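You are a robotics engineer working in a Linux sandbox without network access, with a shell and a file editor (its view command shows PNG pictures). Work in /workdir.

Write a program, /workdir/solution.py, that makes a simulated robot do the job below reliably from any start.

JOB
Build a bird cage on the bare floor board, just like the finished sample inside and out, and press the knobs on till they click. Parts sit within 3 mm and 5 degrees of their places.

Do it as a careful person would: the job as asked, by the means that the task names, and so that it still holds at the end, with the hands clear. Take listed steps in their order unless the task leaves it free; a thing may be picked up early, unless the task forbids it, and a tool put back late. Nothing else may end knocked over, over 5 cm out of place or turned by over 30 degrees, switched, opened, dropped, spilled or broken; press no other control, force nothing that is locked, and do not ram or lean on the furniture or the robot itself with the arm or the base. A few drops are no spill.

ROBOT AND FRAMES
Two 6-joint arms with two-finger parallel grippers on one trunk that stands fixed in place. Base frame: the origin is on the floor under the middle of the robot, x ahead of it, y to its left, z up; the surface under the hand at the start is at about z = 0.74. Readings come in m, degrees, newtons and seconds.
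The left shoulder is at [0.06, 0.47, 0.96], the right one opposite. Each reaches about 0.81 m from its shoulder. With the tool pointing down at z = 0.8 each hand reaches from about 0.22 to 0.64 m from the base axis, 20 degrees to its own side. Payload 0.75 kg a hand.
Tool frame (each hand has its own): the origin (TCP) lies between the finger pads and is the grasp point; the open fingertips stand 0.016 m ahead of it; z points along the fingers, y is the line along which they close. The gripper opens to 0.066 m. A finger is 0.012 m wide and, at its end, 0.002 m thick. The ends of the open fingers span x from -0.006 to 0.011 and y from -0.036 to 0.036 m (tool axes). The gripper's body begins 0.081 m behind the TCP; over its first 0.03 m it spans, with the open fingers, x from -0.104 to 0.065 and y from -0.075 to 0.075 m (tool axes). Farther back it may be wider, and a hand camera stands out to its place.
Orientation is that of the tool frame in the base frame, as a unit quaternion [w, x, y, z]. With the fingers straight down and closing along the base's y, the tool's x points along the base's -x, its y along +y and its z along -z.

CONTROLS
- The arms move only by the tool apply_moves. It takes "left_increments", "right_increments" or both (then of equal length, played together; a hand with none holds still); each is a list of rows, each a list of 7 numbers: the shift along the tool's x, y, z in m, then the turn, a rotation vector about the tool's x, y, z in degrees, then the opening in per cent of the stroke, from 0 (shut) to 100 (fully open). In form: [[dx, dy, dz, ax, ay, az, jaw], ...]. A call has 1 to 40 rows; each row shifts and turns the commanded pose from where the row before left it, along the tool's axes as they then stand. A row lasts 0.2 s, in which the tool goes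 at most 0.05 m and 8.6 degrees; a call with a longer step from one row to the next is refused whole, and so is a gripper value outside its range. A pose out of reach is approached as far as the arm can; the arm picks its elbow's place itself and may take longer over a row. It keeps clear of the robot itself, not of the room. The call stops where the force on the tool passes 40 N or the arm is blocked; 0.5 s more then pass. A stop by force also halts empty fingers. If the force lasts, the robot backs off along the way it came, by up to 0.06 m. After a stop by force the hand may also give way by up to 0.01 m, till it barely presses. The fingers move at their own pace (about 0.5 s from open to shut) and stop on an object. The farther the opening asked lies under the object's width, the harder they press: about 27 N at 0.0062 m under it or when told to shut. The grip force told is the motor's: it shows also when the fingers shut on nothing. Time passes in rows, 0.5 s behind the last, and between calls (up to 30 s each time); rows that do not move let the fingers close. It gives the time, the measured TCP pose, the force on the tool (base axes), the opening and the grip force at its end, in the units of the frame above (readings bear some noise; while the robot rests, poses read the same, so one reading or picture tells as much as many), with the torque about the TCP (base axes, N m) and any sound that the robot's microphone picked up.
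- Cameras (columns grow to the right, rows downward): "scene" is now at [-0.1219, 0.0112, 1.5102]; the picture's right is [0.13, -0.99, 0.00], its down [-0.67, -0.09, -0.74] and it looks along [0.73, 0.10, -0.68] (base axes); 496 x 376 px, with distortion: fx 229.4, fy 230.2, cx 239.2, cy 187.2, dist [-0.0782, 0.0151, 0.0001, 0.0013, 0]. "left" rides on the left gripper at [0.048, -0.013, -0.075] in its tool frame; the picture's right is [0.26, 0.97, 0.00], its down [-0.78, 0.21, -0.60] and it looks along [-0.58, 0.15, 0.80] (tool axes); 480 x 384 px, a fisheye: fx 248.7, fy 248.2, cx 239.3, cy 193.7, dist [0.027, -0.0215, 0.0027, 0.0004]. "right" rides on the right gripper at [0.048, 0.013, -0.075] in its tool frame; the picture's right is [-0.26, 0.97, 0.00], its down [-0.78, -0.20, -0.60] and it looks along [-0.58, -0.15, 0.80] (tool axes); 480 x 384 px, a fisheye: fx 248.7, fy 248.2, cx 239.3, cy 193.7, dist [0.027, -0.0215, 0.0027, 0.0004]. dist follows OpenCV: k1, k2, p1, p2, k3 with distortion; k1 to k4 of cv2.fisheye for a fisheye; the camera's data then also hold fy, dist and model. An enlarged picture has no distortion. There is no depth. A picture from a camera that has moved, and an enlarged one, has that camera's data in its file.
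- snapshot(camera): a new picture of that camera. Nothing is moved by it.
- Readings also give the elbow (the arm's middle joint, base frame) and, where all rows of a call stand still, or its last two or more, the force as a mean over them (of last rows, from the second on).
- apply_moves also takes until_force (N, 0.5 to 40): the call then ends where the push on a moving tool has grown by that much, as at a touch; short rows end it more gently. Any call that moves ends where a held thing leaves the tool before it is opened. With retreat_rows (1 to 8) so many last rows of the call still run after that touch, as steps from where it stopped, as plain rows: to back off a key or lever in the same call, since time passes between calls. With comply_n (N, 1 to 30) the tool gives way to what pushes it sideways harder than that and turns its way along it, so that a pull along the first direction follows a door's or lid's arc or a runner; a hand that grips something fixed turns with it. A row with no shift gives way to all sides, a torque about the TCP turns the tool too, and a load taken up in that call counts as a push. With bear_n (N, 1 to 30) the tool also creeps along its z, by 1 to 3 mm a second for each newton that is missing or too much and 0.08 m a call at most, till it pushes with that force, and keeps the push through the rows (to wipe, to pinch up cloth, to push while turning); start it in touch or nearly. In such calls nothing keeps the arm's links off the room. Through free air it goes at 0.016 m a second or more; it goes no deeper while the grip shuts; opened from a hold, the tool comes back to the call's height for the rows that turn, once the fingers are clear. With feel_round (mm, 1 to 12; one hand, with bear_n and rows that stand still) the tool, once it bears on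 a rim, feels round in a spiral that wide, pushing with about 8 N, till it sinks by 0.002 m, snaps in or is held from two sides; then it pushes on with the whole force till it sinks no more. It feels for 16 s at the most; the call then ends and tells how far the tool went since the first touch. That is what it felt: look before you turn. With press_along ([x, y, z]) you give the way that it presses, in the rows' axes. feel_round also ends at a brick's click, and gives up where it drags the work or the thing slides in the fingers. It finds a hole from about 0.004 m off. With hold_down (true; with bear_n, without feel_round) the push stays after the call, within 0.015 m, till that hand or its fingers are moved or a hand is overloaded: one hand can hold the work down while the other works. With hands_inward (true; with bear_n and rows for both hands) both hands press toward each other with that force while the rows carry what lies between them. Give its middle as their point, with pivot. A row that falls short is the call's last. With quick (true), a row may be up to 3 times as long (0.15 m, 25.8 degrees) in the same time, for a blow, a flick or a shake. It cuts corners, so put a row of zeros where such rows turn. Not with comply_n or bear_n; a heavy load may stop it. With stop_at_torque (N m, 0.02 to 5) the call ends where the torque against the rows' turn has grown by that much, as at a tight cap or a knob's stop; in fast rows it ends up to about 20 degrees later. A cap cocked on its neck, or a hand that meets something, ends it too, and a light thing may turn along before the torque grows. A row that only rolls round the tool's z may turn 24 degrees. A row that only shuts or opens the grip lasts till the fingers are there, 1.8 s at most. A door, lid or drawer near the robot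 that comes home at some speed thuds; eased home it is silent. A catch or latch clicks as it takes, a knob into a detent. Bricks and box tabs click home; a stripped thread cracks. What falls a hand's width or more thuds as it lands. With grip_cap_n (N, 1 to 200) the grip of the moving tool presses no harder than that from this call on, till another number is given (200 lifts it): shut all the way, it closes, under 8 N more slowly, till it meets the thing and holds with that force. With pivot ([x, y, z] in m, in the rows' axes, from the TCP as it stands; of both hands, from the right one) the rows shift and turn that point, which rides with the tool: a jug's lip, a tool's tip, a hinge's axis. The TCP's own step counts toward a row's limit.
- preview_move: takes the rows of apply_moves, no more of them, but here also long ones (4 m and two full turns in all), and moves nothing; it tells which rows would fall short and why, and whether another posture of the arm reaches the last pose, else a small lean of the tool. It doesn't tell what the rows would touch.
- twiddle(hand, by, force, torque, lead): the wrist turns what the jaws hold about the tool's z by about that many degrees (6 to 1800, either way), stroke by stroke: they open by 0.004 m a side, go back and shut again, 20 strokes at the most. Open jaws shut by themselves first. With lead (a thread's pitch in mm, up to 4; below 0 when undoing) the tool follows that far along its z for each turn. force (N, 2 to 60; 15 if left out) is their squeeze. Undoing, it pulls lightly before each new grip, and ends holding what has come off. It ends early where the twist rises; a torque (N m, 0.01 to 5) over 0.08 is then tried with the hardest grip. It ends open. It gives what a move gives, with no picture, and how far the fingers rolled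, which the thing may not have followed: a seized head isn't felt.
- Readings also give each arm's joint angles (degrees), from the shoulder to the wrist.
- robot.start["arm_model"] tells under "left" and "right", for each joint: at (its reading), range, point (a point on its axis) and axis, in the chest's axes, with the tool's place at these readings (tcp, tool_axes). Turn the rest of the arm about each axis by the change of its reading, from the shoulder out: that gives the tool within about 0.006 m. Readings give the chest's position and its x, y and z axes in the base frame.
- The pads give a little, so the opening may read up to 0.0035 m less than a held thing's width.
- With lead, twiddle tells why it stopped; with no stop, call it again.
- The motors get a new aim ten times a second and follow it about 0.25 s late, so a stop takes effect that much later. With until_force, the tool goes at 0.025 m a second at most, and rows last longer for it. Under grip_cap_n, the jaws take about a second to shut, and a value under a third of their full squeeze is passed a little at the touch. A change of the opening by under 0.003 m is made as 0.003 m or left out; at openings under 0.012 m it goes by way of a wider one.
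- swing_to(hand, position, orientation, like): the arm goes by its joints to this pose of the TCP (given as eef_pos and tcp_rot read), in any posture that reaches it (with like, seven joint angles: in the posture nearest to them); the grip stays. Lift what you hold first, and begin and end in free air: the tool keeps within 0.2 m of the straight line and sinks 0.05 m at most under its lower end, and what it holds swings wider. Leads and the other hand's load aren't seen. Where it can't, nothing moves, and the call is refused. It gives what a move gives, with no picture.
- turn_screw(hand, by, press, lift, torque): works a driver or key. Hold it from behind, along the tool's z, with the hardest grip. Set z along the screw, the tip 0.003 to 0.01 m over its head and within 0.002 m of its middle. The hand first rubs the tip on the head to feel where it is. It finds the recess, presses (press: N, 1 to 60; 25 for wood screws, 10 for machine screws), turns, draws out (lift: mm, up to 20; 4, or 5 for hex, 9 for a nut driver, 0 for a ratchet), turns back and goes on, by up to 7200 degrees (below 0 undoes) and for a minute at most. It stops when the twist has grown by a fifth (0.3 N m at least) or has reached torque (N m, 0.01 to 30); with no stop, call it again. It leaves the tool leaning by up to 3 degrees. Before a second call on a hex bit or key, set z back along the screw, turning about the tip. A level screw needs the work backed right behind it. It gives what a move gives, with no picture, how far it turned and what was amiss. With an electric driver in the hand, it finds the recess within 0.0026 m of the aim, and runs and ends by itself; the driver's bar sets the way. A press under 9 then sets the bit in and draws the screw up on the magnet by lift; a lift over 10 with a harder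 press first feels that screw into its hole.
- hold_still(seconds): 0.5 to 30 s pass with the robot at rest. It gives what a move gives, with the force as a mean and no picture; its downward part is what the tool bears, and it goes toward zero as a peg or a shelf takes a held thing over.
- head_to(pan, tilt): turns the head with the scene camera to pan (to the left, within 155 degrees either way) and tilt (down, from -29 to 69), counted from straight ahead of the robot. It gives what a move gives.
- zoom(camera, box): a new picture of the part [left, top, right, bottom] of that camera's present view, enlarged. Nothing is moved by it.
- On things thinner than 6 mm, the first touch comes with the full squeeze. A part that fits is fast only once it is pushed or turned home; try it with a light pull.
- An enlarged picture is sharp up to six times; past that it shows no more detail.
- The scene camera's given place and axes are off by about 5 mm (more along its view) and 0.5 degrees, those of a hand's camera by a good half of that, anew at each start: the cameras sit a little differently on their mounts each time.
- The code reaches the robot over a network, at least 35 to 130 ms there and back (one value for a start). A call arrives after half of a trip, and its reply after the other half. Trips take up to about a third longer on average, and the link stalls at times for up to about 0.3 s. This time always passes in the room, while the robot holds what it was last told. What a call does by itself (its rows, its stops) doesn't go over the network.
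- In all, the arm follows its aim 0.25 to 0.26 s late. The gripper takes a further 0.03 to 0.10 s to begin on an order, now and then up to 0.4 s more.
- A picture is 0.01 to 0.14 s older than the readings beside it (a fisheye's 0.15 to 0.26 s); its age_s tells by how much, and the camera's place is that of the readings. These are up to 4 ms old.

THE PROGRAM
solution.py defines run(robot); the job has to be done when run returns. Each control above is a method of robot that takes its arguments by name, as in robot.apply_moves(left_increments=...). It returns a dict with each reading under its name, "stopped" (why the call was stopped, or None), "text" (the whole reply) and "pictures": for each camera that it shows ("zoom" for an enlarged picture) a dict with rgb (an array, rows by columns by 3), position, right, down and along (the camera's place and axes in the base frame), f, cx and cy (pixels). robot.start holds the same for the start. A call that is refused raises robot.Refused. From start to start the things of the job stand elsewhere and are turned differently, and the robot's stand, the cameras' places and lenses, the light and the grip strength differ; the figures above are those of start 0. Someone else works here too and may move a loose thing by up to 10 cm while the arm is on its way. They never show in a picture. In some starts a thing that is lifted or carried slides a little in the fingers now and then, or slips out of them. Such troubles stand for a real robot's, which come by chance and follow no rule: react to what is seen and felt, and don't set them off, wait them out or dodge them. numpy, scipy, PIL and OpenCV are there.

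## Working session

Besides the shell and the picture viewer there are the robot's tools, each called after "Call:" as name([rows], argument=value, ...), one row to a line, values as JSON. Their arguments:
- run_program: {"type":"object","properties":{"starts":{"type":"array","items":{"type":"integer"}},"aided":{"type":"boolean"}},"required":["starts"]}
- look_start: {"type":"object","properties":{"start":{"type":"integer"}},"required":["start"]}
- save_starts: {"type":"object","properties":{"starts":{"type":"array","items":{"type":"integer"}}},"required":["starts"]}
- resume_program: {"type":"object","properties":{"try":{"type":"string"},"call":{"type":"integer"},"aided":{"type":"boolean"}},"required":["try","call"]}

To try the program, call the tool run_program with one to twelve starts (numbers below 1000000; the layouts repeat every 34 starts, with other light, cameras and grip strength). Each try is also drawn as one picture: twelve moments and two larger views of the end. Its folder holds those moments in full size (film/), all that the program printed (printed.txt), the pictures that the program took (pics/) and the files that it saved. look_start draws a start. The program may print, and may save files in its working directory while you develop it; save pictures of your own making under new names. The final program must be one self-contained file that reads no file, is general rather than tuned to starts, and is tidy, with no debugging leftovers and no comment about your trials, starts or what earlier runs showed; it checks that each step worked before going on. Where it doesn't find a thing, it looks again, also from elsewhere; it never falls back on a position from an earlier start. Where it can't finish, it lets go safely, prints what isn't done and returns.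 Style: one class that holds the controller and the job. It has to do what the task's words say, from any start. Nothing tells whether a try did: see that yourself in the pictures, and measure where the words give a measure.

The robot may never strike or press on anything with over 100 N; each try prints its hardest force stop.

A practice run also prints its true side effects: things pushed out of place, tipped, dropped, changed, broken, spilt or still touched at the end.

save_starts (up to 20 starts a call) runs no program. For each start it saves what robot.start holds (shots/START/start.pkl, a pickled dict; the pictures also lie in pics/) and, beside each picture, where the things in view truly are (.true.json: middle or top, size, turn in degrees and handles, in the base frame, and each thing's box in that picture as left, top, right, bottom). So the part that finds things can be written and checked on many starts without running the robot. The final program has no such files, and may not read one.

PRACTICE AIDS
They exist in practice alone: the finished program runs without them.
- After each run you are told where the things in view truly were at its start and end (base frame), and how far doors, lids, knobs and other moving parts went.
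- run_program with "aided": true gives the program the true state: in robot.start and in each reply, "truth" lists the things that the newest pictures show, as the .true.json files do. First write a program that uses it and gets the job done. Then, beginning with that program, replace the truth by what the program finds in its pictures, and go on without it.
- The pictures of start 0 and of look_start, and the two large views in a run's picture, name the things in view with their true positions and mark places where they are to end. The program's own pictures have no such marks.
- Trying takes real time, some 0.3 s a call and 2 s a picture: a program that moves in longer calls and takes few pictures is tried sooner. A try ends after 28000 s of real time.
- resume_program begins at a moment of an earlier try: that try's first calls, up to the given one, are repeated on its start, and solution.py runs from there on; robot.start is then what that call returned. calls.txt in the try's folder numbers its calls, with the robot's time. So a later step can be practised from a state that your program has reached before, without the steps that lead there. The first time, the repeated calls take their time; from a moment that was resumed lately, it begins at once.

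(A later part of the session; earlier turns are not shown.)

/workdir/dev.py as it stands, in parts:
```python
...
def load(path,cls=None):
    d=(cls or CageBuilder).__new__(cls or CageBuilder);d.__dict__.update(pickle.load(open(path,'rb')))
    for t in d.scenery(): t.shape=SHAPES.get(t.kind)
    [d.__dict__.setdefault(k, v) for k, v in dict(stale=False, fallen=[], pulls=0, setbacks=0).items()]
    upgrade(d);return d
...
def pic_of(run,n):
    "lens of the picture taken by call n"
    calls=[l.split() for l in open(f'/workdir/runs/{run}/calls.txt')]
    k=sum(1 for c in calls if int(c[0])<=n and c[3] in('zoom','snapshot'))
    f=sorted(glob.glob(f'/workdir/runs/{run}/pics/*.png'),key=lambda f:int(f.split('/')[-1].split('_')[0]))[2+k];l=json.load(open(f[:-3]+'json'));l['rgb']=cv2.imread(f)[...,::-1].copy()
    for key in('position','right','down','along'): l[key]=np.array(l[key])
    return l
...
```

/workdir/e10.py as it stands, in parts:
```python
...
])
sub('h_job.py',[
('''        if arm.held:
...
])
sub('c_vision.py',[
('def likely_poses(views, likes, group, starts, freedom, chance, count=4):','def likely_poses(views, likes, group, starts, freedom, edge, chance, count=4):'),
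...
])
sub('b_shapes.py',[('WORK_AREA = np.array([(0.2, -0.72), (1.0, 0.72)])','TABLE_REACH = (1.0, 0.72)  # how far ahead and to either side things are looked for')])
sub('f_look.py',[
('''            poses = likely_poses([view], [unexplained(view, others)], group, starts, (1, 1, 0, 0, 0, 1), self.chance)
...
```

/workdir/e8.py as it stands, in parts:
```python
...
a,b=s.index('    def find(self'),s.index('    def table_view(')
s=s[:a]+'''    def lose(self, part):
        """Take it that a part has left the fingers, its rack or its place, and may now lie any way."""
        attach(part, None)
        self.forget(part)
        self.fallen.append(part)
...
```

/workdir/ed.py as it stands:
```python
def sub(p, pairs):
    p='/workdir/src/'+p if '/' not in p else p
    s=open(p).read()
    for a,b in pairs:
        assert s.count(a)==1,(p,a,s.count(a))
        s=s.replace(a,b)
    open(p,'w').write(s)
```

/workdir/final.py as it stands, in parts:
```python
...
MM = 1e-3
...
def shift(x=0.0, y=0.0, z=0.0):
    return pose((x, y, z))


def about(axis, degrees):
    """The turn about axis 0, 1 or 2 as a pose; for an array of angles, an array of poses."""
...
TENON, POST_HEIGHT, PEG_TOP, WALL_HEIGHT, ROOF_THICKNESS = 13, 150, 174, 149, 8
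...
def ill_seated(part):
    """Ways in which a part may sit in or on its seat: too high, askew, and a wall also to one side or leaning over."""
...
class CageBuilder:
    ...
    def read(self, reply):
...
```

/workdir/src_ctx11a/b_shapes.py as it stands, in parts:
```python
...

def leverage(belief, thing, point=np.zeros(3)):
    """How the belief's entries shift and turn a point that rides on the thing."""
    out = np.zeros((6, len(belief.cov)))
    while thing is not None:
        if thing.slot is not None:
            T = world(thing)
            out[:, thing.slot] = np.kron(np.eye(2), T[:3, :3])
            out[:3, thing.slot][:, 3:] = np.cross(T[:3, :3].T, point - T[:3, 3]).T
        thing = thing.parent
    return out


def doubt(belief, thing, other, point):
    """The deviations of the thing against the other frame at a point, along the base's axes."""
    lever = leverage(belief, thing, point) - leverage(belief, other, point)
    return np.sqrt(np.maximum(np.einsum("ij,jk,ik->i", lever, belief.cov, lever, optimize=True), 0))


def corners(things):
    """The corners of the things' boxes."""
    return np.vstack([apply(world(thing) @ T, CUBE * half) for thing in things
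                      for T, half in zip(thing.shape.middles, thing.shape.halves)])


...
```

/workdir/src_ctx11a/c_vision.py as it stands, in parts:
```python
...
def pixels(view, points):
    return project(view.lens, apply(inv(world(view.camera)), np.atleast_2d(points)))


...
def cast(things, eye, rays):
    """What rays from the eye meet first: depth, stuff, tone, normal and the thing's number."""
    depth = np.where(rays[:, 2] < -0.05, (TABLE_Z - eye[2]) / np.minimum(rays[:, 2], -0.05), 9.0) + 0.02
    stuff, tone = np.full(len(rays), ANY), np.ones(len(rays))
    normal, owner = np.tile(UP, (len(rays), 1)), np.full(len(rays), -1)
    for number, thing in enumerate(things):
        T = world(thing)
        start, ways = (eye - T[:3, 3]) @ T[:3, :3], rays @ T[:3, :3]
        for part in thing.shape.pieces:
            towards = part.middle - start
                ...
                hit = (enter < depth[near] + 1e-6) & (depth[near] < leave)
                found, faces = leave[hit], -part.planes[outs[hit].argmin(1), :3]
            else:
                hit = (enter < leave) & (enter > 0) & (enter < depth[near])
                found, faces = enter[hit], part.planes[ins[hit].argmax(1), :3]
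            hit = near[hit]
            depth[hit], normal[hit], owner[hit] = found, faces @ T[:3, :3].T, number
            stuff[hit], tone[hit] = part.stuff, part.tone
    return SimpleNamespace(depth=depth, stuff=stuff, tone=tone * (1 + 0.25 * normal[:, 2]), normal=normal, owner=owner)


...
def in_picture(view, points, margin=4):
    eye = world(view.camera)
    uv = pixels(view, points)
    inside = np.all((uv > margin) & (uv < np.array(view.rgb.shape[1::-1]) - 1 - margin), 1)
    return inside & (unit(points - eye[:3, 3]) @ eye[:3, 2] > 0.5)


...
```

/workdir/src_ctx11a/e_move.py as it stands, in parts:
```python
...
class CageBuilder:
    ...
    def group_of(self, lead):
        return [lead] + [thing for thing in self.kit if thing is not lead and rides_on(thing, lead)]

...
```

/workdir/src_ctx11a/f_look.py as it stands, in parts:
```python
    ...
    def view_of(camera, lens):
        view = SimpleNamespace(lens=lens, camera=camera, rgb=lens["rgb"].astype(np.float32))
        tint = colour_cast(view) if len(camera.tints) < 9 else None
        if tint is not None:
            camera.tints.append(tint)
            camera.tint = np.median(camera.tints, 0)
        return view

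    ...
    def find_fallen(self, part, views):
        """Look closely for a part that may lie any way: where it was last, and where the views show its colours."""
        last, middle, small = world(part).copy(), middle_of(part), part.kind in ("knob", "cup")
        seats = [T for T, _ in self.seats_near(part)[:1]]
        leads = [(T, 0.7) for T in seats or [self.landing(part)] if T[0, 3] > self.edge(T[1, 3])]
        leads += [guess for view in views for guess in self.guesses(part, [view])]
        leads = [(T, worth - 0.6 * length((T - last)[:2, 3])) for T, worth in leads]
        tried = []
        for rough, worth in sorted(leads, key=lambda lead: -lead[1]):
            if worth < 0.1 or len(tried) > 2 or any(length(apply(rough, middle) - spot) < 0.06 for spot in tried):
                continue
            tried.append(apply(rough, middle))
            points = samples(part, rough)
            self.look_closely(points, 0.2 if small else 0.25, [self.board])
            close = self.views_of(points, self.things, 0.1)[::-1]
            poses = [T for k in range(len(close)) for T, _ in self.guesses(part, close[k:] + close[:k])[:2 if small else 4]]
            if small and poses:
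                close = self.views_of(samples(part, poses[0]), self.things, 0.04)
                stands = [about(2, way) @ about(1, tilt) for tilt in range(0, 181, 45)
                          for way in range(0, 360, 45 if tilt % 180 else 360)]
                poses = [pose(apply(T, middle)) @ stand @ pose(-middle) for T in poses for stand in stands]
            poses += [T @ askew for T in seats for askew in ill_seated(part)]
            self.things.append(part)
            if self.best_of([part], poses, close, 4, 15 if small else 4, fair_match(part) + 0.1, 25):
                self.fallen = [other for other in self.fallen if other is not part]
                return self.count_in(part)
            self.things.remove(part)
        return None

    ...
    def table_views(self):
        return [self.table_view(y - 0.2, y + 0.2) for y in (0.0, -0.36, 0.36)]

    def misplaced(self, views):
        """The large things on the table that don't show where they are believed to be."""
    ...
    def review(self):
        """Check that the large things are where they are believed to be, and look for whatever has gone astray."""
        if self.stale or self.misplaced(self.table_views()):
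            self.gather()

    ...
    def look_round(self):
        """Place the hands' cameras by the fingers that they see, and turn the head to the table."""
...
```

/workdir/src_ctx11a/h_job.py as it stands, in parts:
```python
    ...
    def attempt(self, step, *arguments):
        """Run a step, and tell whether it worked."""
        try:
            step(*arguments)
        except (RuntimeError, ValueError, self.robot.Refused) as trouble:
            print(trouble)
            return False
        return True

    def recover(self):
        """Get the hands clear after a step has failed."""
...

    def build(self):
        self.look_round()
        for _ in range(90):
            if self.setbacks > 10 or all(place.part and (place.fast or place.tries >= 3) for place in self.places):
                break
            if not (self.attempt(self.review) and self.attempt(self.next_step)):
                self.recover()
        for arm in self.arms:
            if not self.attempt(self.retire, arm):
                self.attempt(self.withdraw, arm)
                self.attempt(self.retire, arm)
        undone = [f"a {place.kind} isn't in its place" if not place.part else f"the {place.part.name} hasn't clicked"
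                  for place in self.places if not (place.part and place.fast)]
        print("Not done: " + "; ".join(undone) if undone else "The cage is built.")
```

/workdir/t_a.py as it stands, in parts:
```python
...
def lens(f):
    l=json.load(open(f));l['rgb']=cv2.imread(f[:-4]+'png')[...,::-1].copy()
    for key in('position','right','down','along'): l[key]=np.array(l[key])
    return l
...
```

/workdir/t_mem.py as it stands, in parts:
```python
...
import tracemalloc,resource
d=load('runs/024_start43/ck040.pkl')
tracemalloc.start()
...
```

```bash
cd /workdir; cat > t_sample.py <<'P'
from dev import *
import os,re
seen={}
for r in sorted(glob.glob('runs/0[2-4]*_start*'),reverse=True):
    s=int(r.split('start')[1]); L=s%34
    if L in seen or not os.path.exists(r+'/ck040.pkl') and not glob.glob(r+'/ck0[34]?.pkl'): continue
    if not os.path.exists(r+'/pics/005_scene.png'): continue
    try:
        d=load(sorted(glob.glob(r+'/ck0[34]?.pkl'))[0])
        if d.sample not in d.things: continue
        best=None
        for f in sorted(glob.glob(r+'/pics/0[01]?_zoom.png')):
            l=json.load(open(f[:-3]+'json'));l['rgb']=cv2.imread(f)[...,::-1].copy()
            v=d.view_of(d.head,l)
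            pts=corners(d.group_of(d.sample))
            if in_picture(v,pts).all() and (best is None or l['f']>best[0].lens['f']): best=(v,pixels(v,pts))
        if best is None: continue
        v,uv=best;lo,hi=uv.min(0).astype(int),uv.max(0).astype(int)+1
        im=cv2.resize(v.lens['rgb'][lo[1]:hi[1],lo[0]:hi[0]],(180,170),interpolation=cv2.INTER_AREA)
        cv2.putText(im,str(L),(2,14),0,.5,(255,255,255),2)
        seen[L]=im
    except Exception as e: print(r,str(e)[:80])
print(sorted(seen),len(seen))
ims=[seen[k] for k in sorted(seen)]; ims+= [np.zeros_like(ims[0])]*(-len(ims)%7)
cv2.imwrite('m.png',np.vstack([np.hstack(ims[i:i+7]) for i in range(0,len(ims),7)])[...,::-1])
P
python3 t_sample.py 2>&1 | tail -5 | cut -c1-300
```

```text
[0, 1, 2, 3, 4, 5, 6, 7, 9, 12, 13, 14, 15, 16, 17, 18, 19, 20, 21, 22, 23, 24, 25, 26, 27, 28, 29, 30, 31, 32, 33] 31
```

View /workdir/m.png

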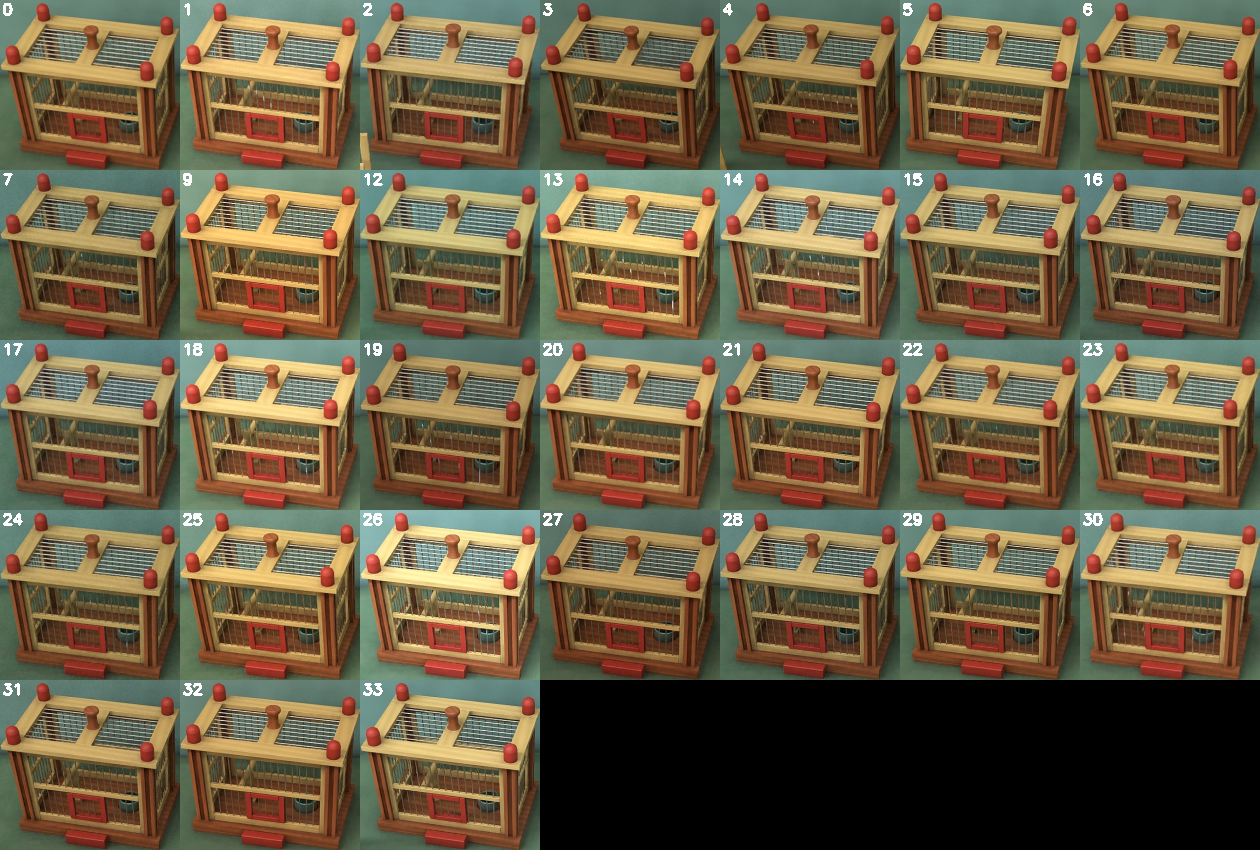

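```bash
cd /workdir; for s in 83 85 84 92; do grep -A12 "^== .*fit door wall" runs/046_start$s/printed.txt | grep "match" | head -3 | cut -c1-100; done
```

```text
  [248@579] match scene+left ok door wall 3/wallR:0.82/756 wallR:0.83/419 all 0.82 strain 1.7 moved 
  [249@587] match scene+left+right ok door wall 3/wallR:0.74/1026 board:0.85/291 perch 1/postR:0.91/
  [250@587] match scene+left+right ok door wall 3/wallR:0.73/1028 all 0.73 strain 1.3 moved [-0.93 -
  [213@468] match scene+left ok door wall 3/wallR:0.81/678 wallR:0.90/479 short wall 1/wallR:0.91/87
  [214@477] match scene+left+right ok door wall 3/wallR:0.75/1049 board:0.79/302 perch 1/postR:0.81/
  [215@477] match scene+left+right ok door wall 3/wallR:0.78/1058 all 0.77 strain 1.6 moved [-0.29 -
  [208@473] match scene+left ok door wall 3/wallR:0.76/730 wallR:0.80/445 long wall 4/wallR:0.87/467
  [209@481] match scene+left+right ok door wall 3/wallR:0.77/897 board:0.88/233 perch 1/postR:0.86/6
  [210@481] match scene+left+right ok door wall 3/wallR:0.77/897 all 0.76 strain 1.4 moved [ 0.33 -0
  [160@334] match scene+left ok door wall 3/wallR:0.83/653 wallR:0.85/316 short wall 1/wallR:0.90/70
  [161@343] match scene+left+right ok door wall 3/wallR:0.75/842 board:0.97/356 perch 1/postR:0.91/3
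  [162@343] match scene+left+right ok door wall 3/wallR:0.74/841 all 0.73 strain 1.0 moved [-0.09  0
```

```bash
cd /workdir; python3 - <<'P'
from dev import *
ims=[]
for r,ns in (('046_start83',(585,586,587)),('046_start84',(479,480,481))):
    ims.append(np.hstack([cv2.resize(pic_of(r,n)['rgb'],(420,400)) for n in ns]))
cv2.imwrite('m.png',np.vstack(ims)[...,::-1])
P
```

```text
(no output)
```

View /workdir/m.png

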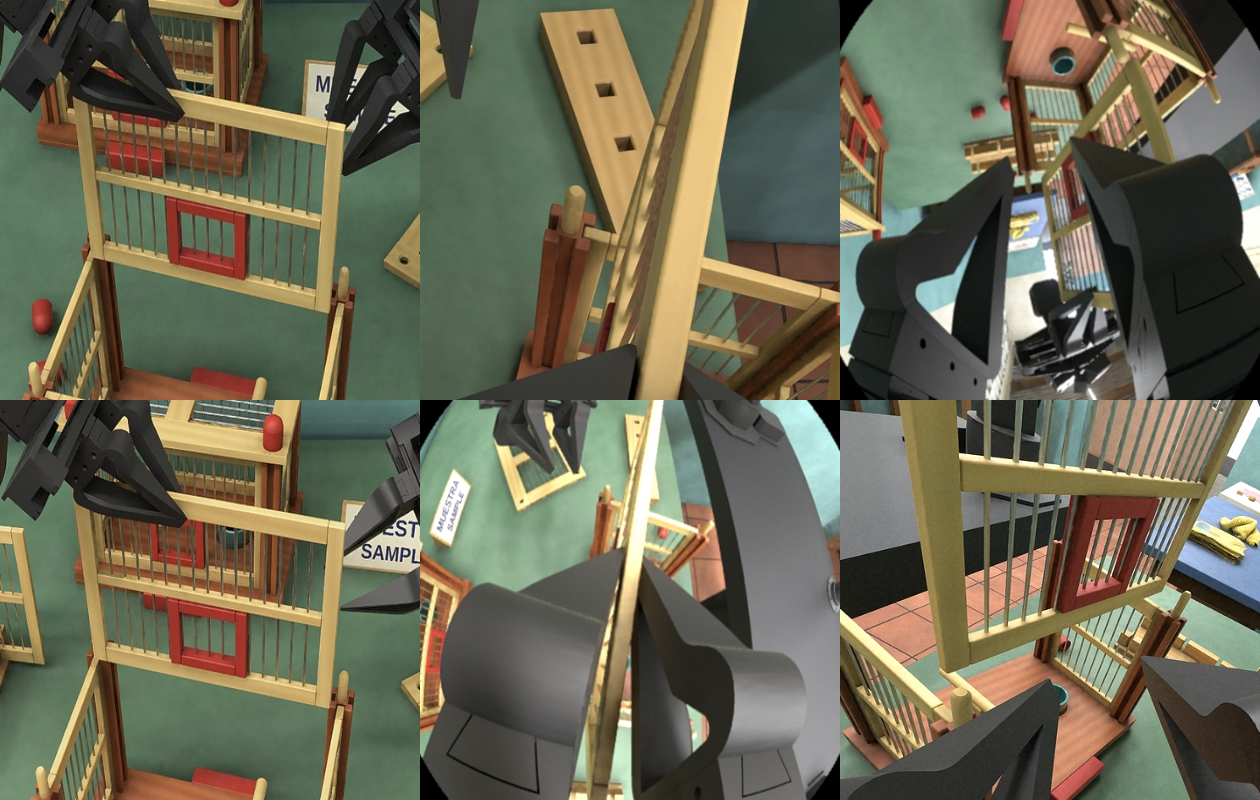

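```bash
cd /workdir; python3 - <<'P'
from ed import sub
sub('f_look.py',[
('''            poses += [T @ askew for T in seats for askew in ill_seated(part)]
''','''            if part.kind in ("short wall", "long wall"):  # these look the same upside down
                poses = [T if T[2, 2] > 0 else T @ shift(z=WALL_HEIGHT * MM) @ about(0, 180) for T in poses]
            poses += [T @ askew for T in seats for askew in ill_seated(part)]
'''),
('''        if self.stale or self.misplaced(self.table_views()):
''','''        if self.edge is None:
            self.look_round()
        if self.stale or self.misplaced(self.table_views()):
'''),
])
sub('h_job.py',[
('''    def build(self):
        self.look_round()
        for _ in range(90):
            if self.setbacks > 10 or all(place.part and (place.fast or place.tries >= 3) for place in self.places):
                break
            if not (self.attempt(self.review) and self.attempt(self.next_step)):
                self.recover()
''','''    def finished(self):
        return all(place.part and (place.fast or place.tries >= 3) for place in self.places)

    def build(self):
        """Go on step by step until the cage stands or nothing helps any more, and tell how it has ended."""
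        for _ in range(90):
            if self.setbacks > 10 or self.finished():
                break
            if not (self.attempt(self.review) and (self.finished() or self.attempt(self.next_step))):
                self.recover()
'''),
('''        except (RuntimeError, ValueError, self.robot.Refused) as trouble:''','''        except (RuntimeError, ValueError, IndexError, self.robot.Refused) as trouble:'''),
])
P
./final.sh final.py; python3 -m pyflakes final.py 2>&1 | head; python3 - <<'P'
import ast,re
s=open('/workdir/final.py').read();t=ast.parse(s)
names=[n.name for n in ast.walk(t) if isinstance(n,ast.FunctionDef)]+[x.id for n in t.body if isinstance(n,ast.Assign) for tg in n.targets for x in ast.walk(tg) if isinstance(x,ast.Name)]
print('unused',[n for n in set(names) if len(re.findall(r'\b'+n+r'\b',s))<2])
print('long',[(i+1,len(l)) for i,l in enumerate(s.splitlines()) if len(l)>130], max(map(len,s.splitlines())))
attrs=set(re.findall(r'\.(\w+)\s*(?:=|\+=)[^=]',s)); print('write-only',[a for a in attrs if len(re.findall(r'\b'+a+r'\b',s))<3])
P
grep -n "print(\|#DEV\|self.last\|open(" final.py; grep -n "#" final.py | grep -v "# -----" | cut -c1-190; grep -n "doubt(" final.py
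```

```text
  2489  16654 137523 final.py
python3.13: No module named pyflakes
unused ['__init__']
long [] 129
write-only ['bracket', 'racked']
2450:            print(trouble)
2485:        print("Not done: " + "; ".join(undone) if undone else "The cage is built.")
225:# The finished cage: each part's place on the board (mm), its turn, and the turn after which it looks the same.
231:# What the racks hold, and how each loose thing rests on the table.
238:# How far each part may sit from its nominal pose in its holder, along and about its own axes (mm, degrees).
242:FEET = np.array([(x, y, 0) for x, y in SOCKETS]) * MM  # what of the board has to stay over the table
243:TABLE_REACH = (1.0, 0.72)  # how far ahead and to either side things are looked for
381:# Each stuff's hue as (log red/green, log blue/green): over-exposed, pale and deep, and the leeway round these.
573:    sides[(sides == TEAL) & (sides[::-1] == BROWN)] = ANY  # the glossy cup mirrors the board
730:        worth = -0.15 * np.abs(tries[:, 2, :3]).min(1)  # things come to rest with one of their axes level
757:JOINT_SWEEP = np.array([0.55, 0.55, 0.45, 0.25, 0.3, 0.15]) * DEG  # about how far a degree moves the hand and its load
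759:# Each link's mass (kg) and where it lies.
762:# Degrees that each joint gives per N m, and that it trails by friction without load and per N m.
764:LEAST_TURNS = (0.04, 0.07, 0.12, 0.1, 0.1, 0.12)  # a joint asked to turn by less is better left at rest
860:PINCH = np.array([0.0028, 0, 0.0055])  # the middle of the pads in the tool's frame
861:FINGERTIP = np.array([(-0.0012, 0, 0.0161), (0.0076, 0, 0.0161)])  # the corners of a fingertip
946:    # A part that is only to be laid down elsewhere, or handed to the other arm, may be taken in more ways.
956:    # The board is dragged by the strip beside the cup's recess; fingers that spread in the recess can't turn it.
984:        self.stale = True  # whether some thing's place has to be found anew
985:        self.things = [frame("platform", kind="platform")]  # those whose places are known
988:        self.setbacks = 0  # steps that have failed since a part was last put in its place
1482:            if part.kind in ("short wall", "long wall"):  # these look the same upside down
1642:        return cost + self.chance.uniform(0, min(self.setbacks, 3), len(cost)), joints  # after failures, try other grips
1798:        spots[:, 2, 3] += anyhow * self.chance.choice((0, 0.008, 0.016), len(spots))  # the fingers may reach beyond it
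1810:            spots = spots @ about(2, self.chance.choice(range(0, 360, 45), len(spots)))  # any side may come to lie on top
1811:        cage = [frame("cage", self.site, kind="cage")] * (part.kind == "knob" and not anyhow)  # it stands by then
1881:            # Taking a part is counted no dearer than laying it aside first.
2010:            self.slide(arm, shift(z=-0.006) @ world(arm.tool), pace=0.1, touching=True)  # down onto what it lies on
2016:        # The pads square the part up and centre it between them.
2028:        self.setbacks += 1  # a detour, which must not go on for ever
2115:        tools = shift(z=-0.009 * hooked) @ plan.path @ grip  # a hook has to bear down, or it rides out of the recess
2118:        beyond = nudged(end, difference(end, world(arm.tool)) * (1, 1, 0, 0, 0, 1))  # the soft arm trails under the load
2135:        # What stays in the way gets shoved along, so it must not come near the table's edge.
2319:        for closely in (False, True):  # a lean along the head's line of sight is easily mistaken
2397:            # A part that has stuck on its way in may be what holds the posts askew.
301:def doubt(belief, thing, other, point):
```

```bash
cd /workdir; cat > lint.py <<'P'
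import ast,sys,builtins
s=open(sys.argv[1] if len(sys.argv)>1 else '/workdir/final.py').read();t=ast.parse(s)
loads={n.id for n in ast.walk(t) if isinstance(n,ast.Name) and isinstance(n.ctx,ast.Load)}
al={n.attr for n in ast.walk(t) if isinstance(n,ast.Attribute) and isinstance(n.ctx,ast.Load)}
top=[n.name for n in t.body if isinstance(n,(ast.FunctionDef,ast.ClassDef))]+[x.id for n in t.body if isinstance(n,ast.Assign) for tg in n.targets for x in ast.walk(tg) if isinstance(x,ast.Name)]+[(a.asname or a.name) for n in t.body if isinstance(n,(ast.Import,ast.ImportFrom)) for a in n.names]
print('unused top',[n for n in top if n not in loads])
cls=[n for n in t.body if isinstance(n,ast.ClassDef)][0]
print('unused methods',[n.name for n in cls.body if isinstance(n,ast.FunctionDef) and n.name not in al])
st={n.attr for n in ast.walk(t) if isinstance(n,ast.Attribute) and isinstance(n.ctx,ast.Store)}|{k.arg for n in ast.walk(t) if isinstance(n,ast.Call) and getattr(n.func,'id','')=='SimpleNamespace' for k in n.keywords if k.arg}
print('unread attrs',st-al)
for f in [n for n in t.body+cls.body if isinstance(n,ast.FunctionDef)]:
    L={n.id for n in ast.walk(f) if isinstance(n,ast.Name) and isinstance(n.ctx,ast.Load)}
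    S={n.id for n in ast.walk(f) if isinstance(n,ast.Name) and isinstance(n.ctx,ast.Store)}|{a.arg for a in ast.walk(f) if isinstance(a,ast.arg)}|{n.name for n in ast.walk(f) if isinstance(n,(ast.FunctionDef,ast.ExceptHandler)) and n is not f}
    u=S-L-{'_',None}
    if u: print(f.name,'unused',u)
    u=L-S-set(top)-set(dir(builtins))
    if u: print(f.name,'UNDEFINED',u)
selfattrs={n.attr for n in ast.walk(cls) if isinstance(n,ast.Attribute) and getattr(n.value,'id','')=='self' and isinstance(n.ctx,ast.Load)}
print('self undefined',selfattrs-{n.name for n in cls.body if isinstance(n,ast.FunctionDef)}-st)
P
python3 lint.py
```

```text
unused top ['doubt', 'run']
unused methods ['__init__']
unread attrs {'owner'}
leaning unused {'azimuth', 'point'}
wall_handlings unused {'azimuth'}
self undefined set()
```

```bash
cd /workdir; python3 - <<'P'
from ed import sub
sub('b_shapes.py',[('''def doubt(belief, thing, other, point):
    """The deviations of the thing against the other frame at a point, along the base's axes."""
    lever = leverage(belief, thing, point) - leverage(belief, other, point)
    return np.sqrt(np.maximum(np.einsum("ij,jk,ik->i", lever, belief.cov, lever, optimize=True), 0))


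''',''),
('''def leverage(belief, thing, point=np.zeros(3)):
    """How the belief's entries shift and turn a point that rides on the thing."""''','''def leverage(belief, thing):
    """How the belief's entries shift and turn the thing, as twists at the base's origin."""'''),
("np.cross(T[:3, :3].T, point - T[:3, 3]).T","np.cross(T[:3, :3].T, -T[:3, 3]).T")])
sub('c_vision.py',[('''"""What rays from the eye meet first: depth, stuff, tone, normal and the thing's number."""''','''"""What rays from the eye meet first: its depth, stuff, tone and normal."""'''),
(", normal=normal, owner=owner)",", normal=normal)")])
P
grep -n "leverage(" src/*.py | cut -c1-170; ./final.sh; python3 lint.py solution.py; sed -n 2440,2490p solution.py
```

```text
src/b_shapes.py:176:def leverage(belief, thing):
src/c_vision.py:225:    out, camera = np.zeros((len(rates), len(belief.cov))), leverage(belief, marks.view.camera)
src/c_vision.py:227:        out[marks.target == number] = rates[marks.target == number] @ (leverage(belief, thing) - camera)
  2483  16612 137162 solution.py
unused top ['run']
unused methods ['__init__']
unread attrs set()
leaning unused {'azimuth', 'point'}
wall_handlings unused {'azimuth'}
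self undefined set()
        """Run a step, and tell whether it worked."""
        try:
            step(*arguments)
        except (RuntimeError, ValueError, IndexError, self.robot.Refused) as trouble:
            print(trouble)
            return False
        return True

    def recover(self):
        """Get the hands clear after a step has failed."""
        self.setbacks += 1
        for arm in self.arms:
            arm.failures += 1
            self.attempt(self.withdraw, arm)
            if not arm.held:
                self.attempt(self.park, arm)

    def retire(self, arm):
        """Lay down what a hand still holds, and take the arm away."""
        if arm.held:
            self.shed(arm)
        self.park(arm)

    def finished(self):
        return all(place.part and (place.fast or place.tries >= 3) for place in self.places)

    def build(self):
        """Go on step by step until the cage stands or nothing helps any more, and tell how it has ended."""
        for _ in range(90):
            if self.setbacks > 10 or self.finished():
                break
            if not (self.attempt(self.review) and (self.finished() or self.attempt(self.next_step))):
                self.recover()
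        for arm in self.arms:
            if not self.attempt(self.retire, arm):
                self.attempt(self.withdraw, arm)
                self.attempt(self.retire, arm)
        undone = [f"a {place.kind} isn't in its place" if not place.part else f"the {place.part.name} hasn't clicked"
                  for place in self.places if not (place.part and place.fast)]
        print("Not done: " + "; ".join(undone) if undone else "The cage is built.")


def run(robot):
    CageBuilder(robot).build()
```

```bash
cd /workdir; rm -rf src_ctx11b; cp -r src src_ctx11b; cp solution.py final_047.py; md5sum solution.py
```

```text
8f78dd017e9108eb7d1cd5aa88bc9e2f  solution.py
```

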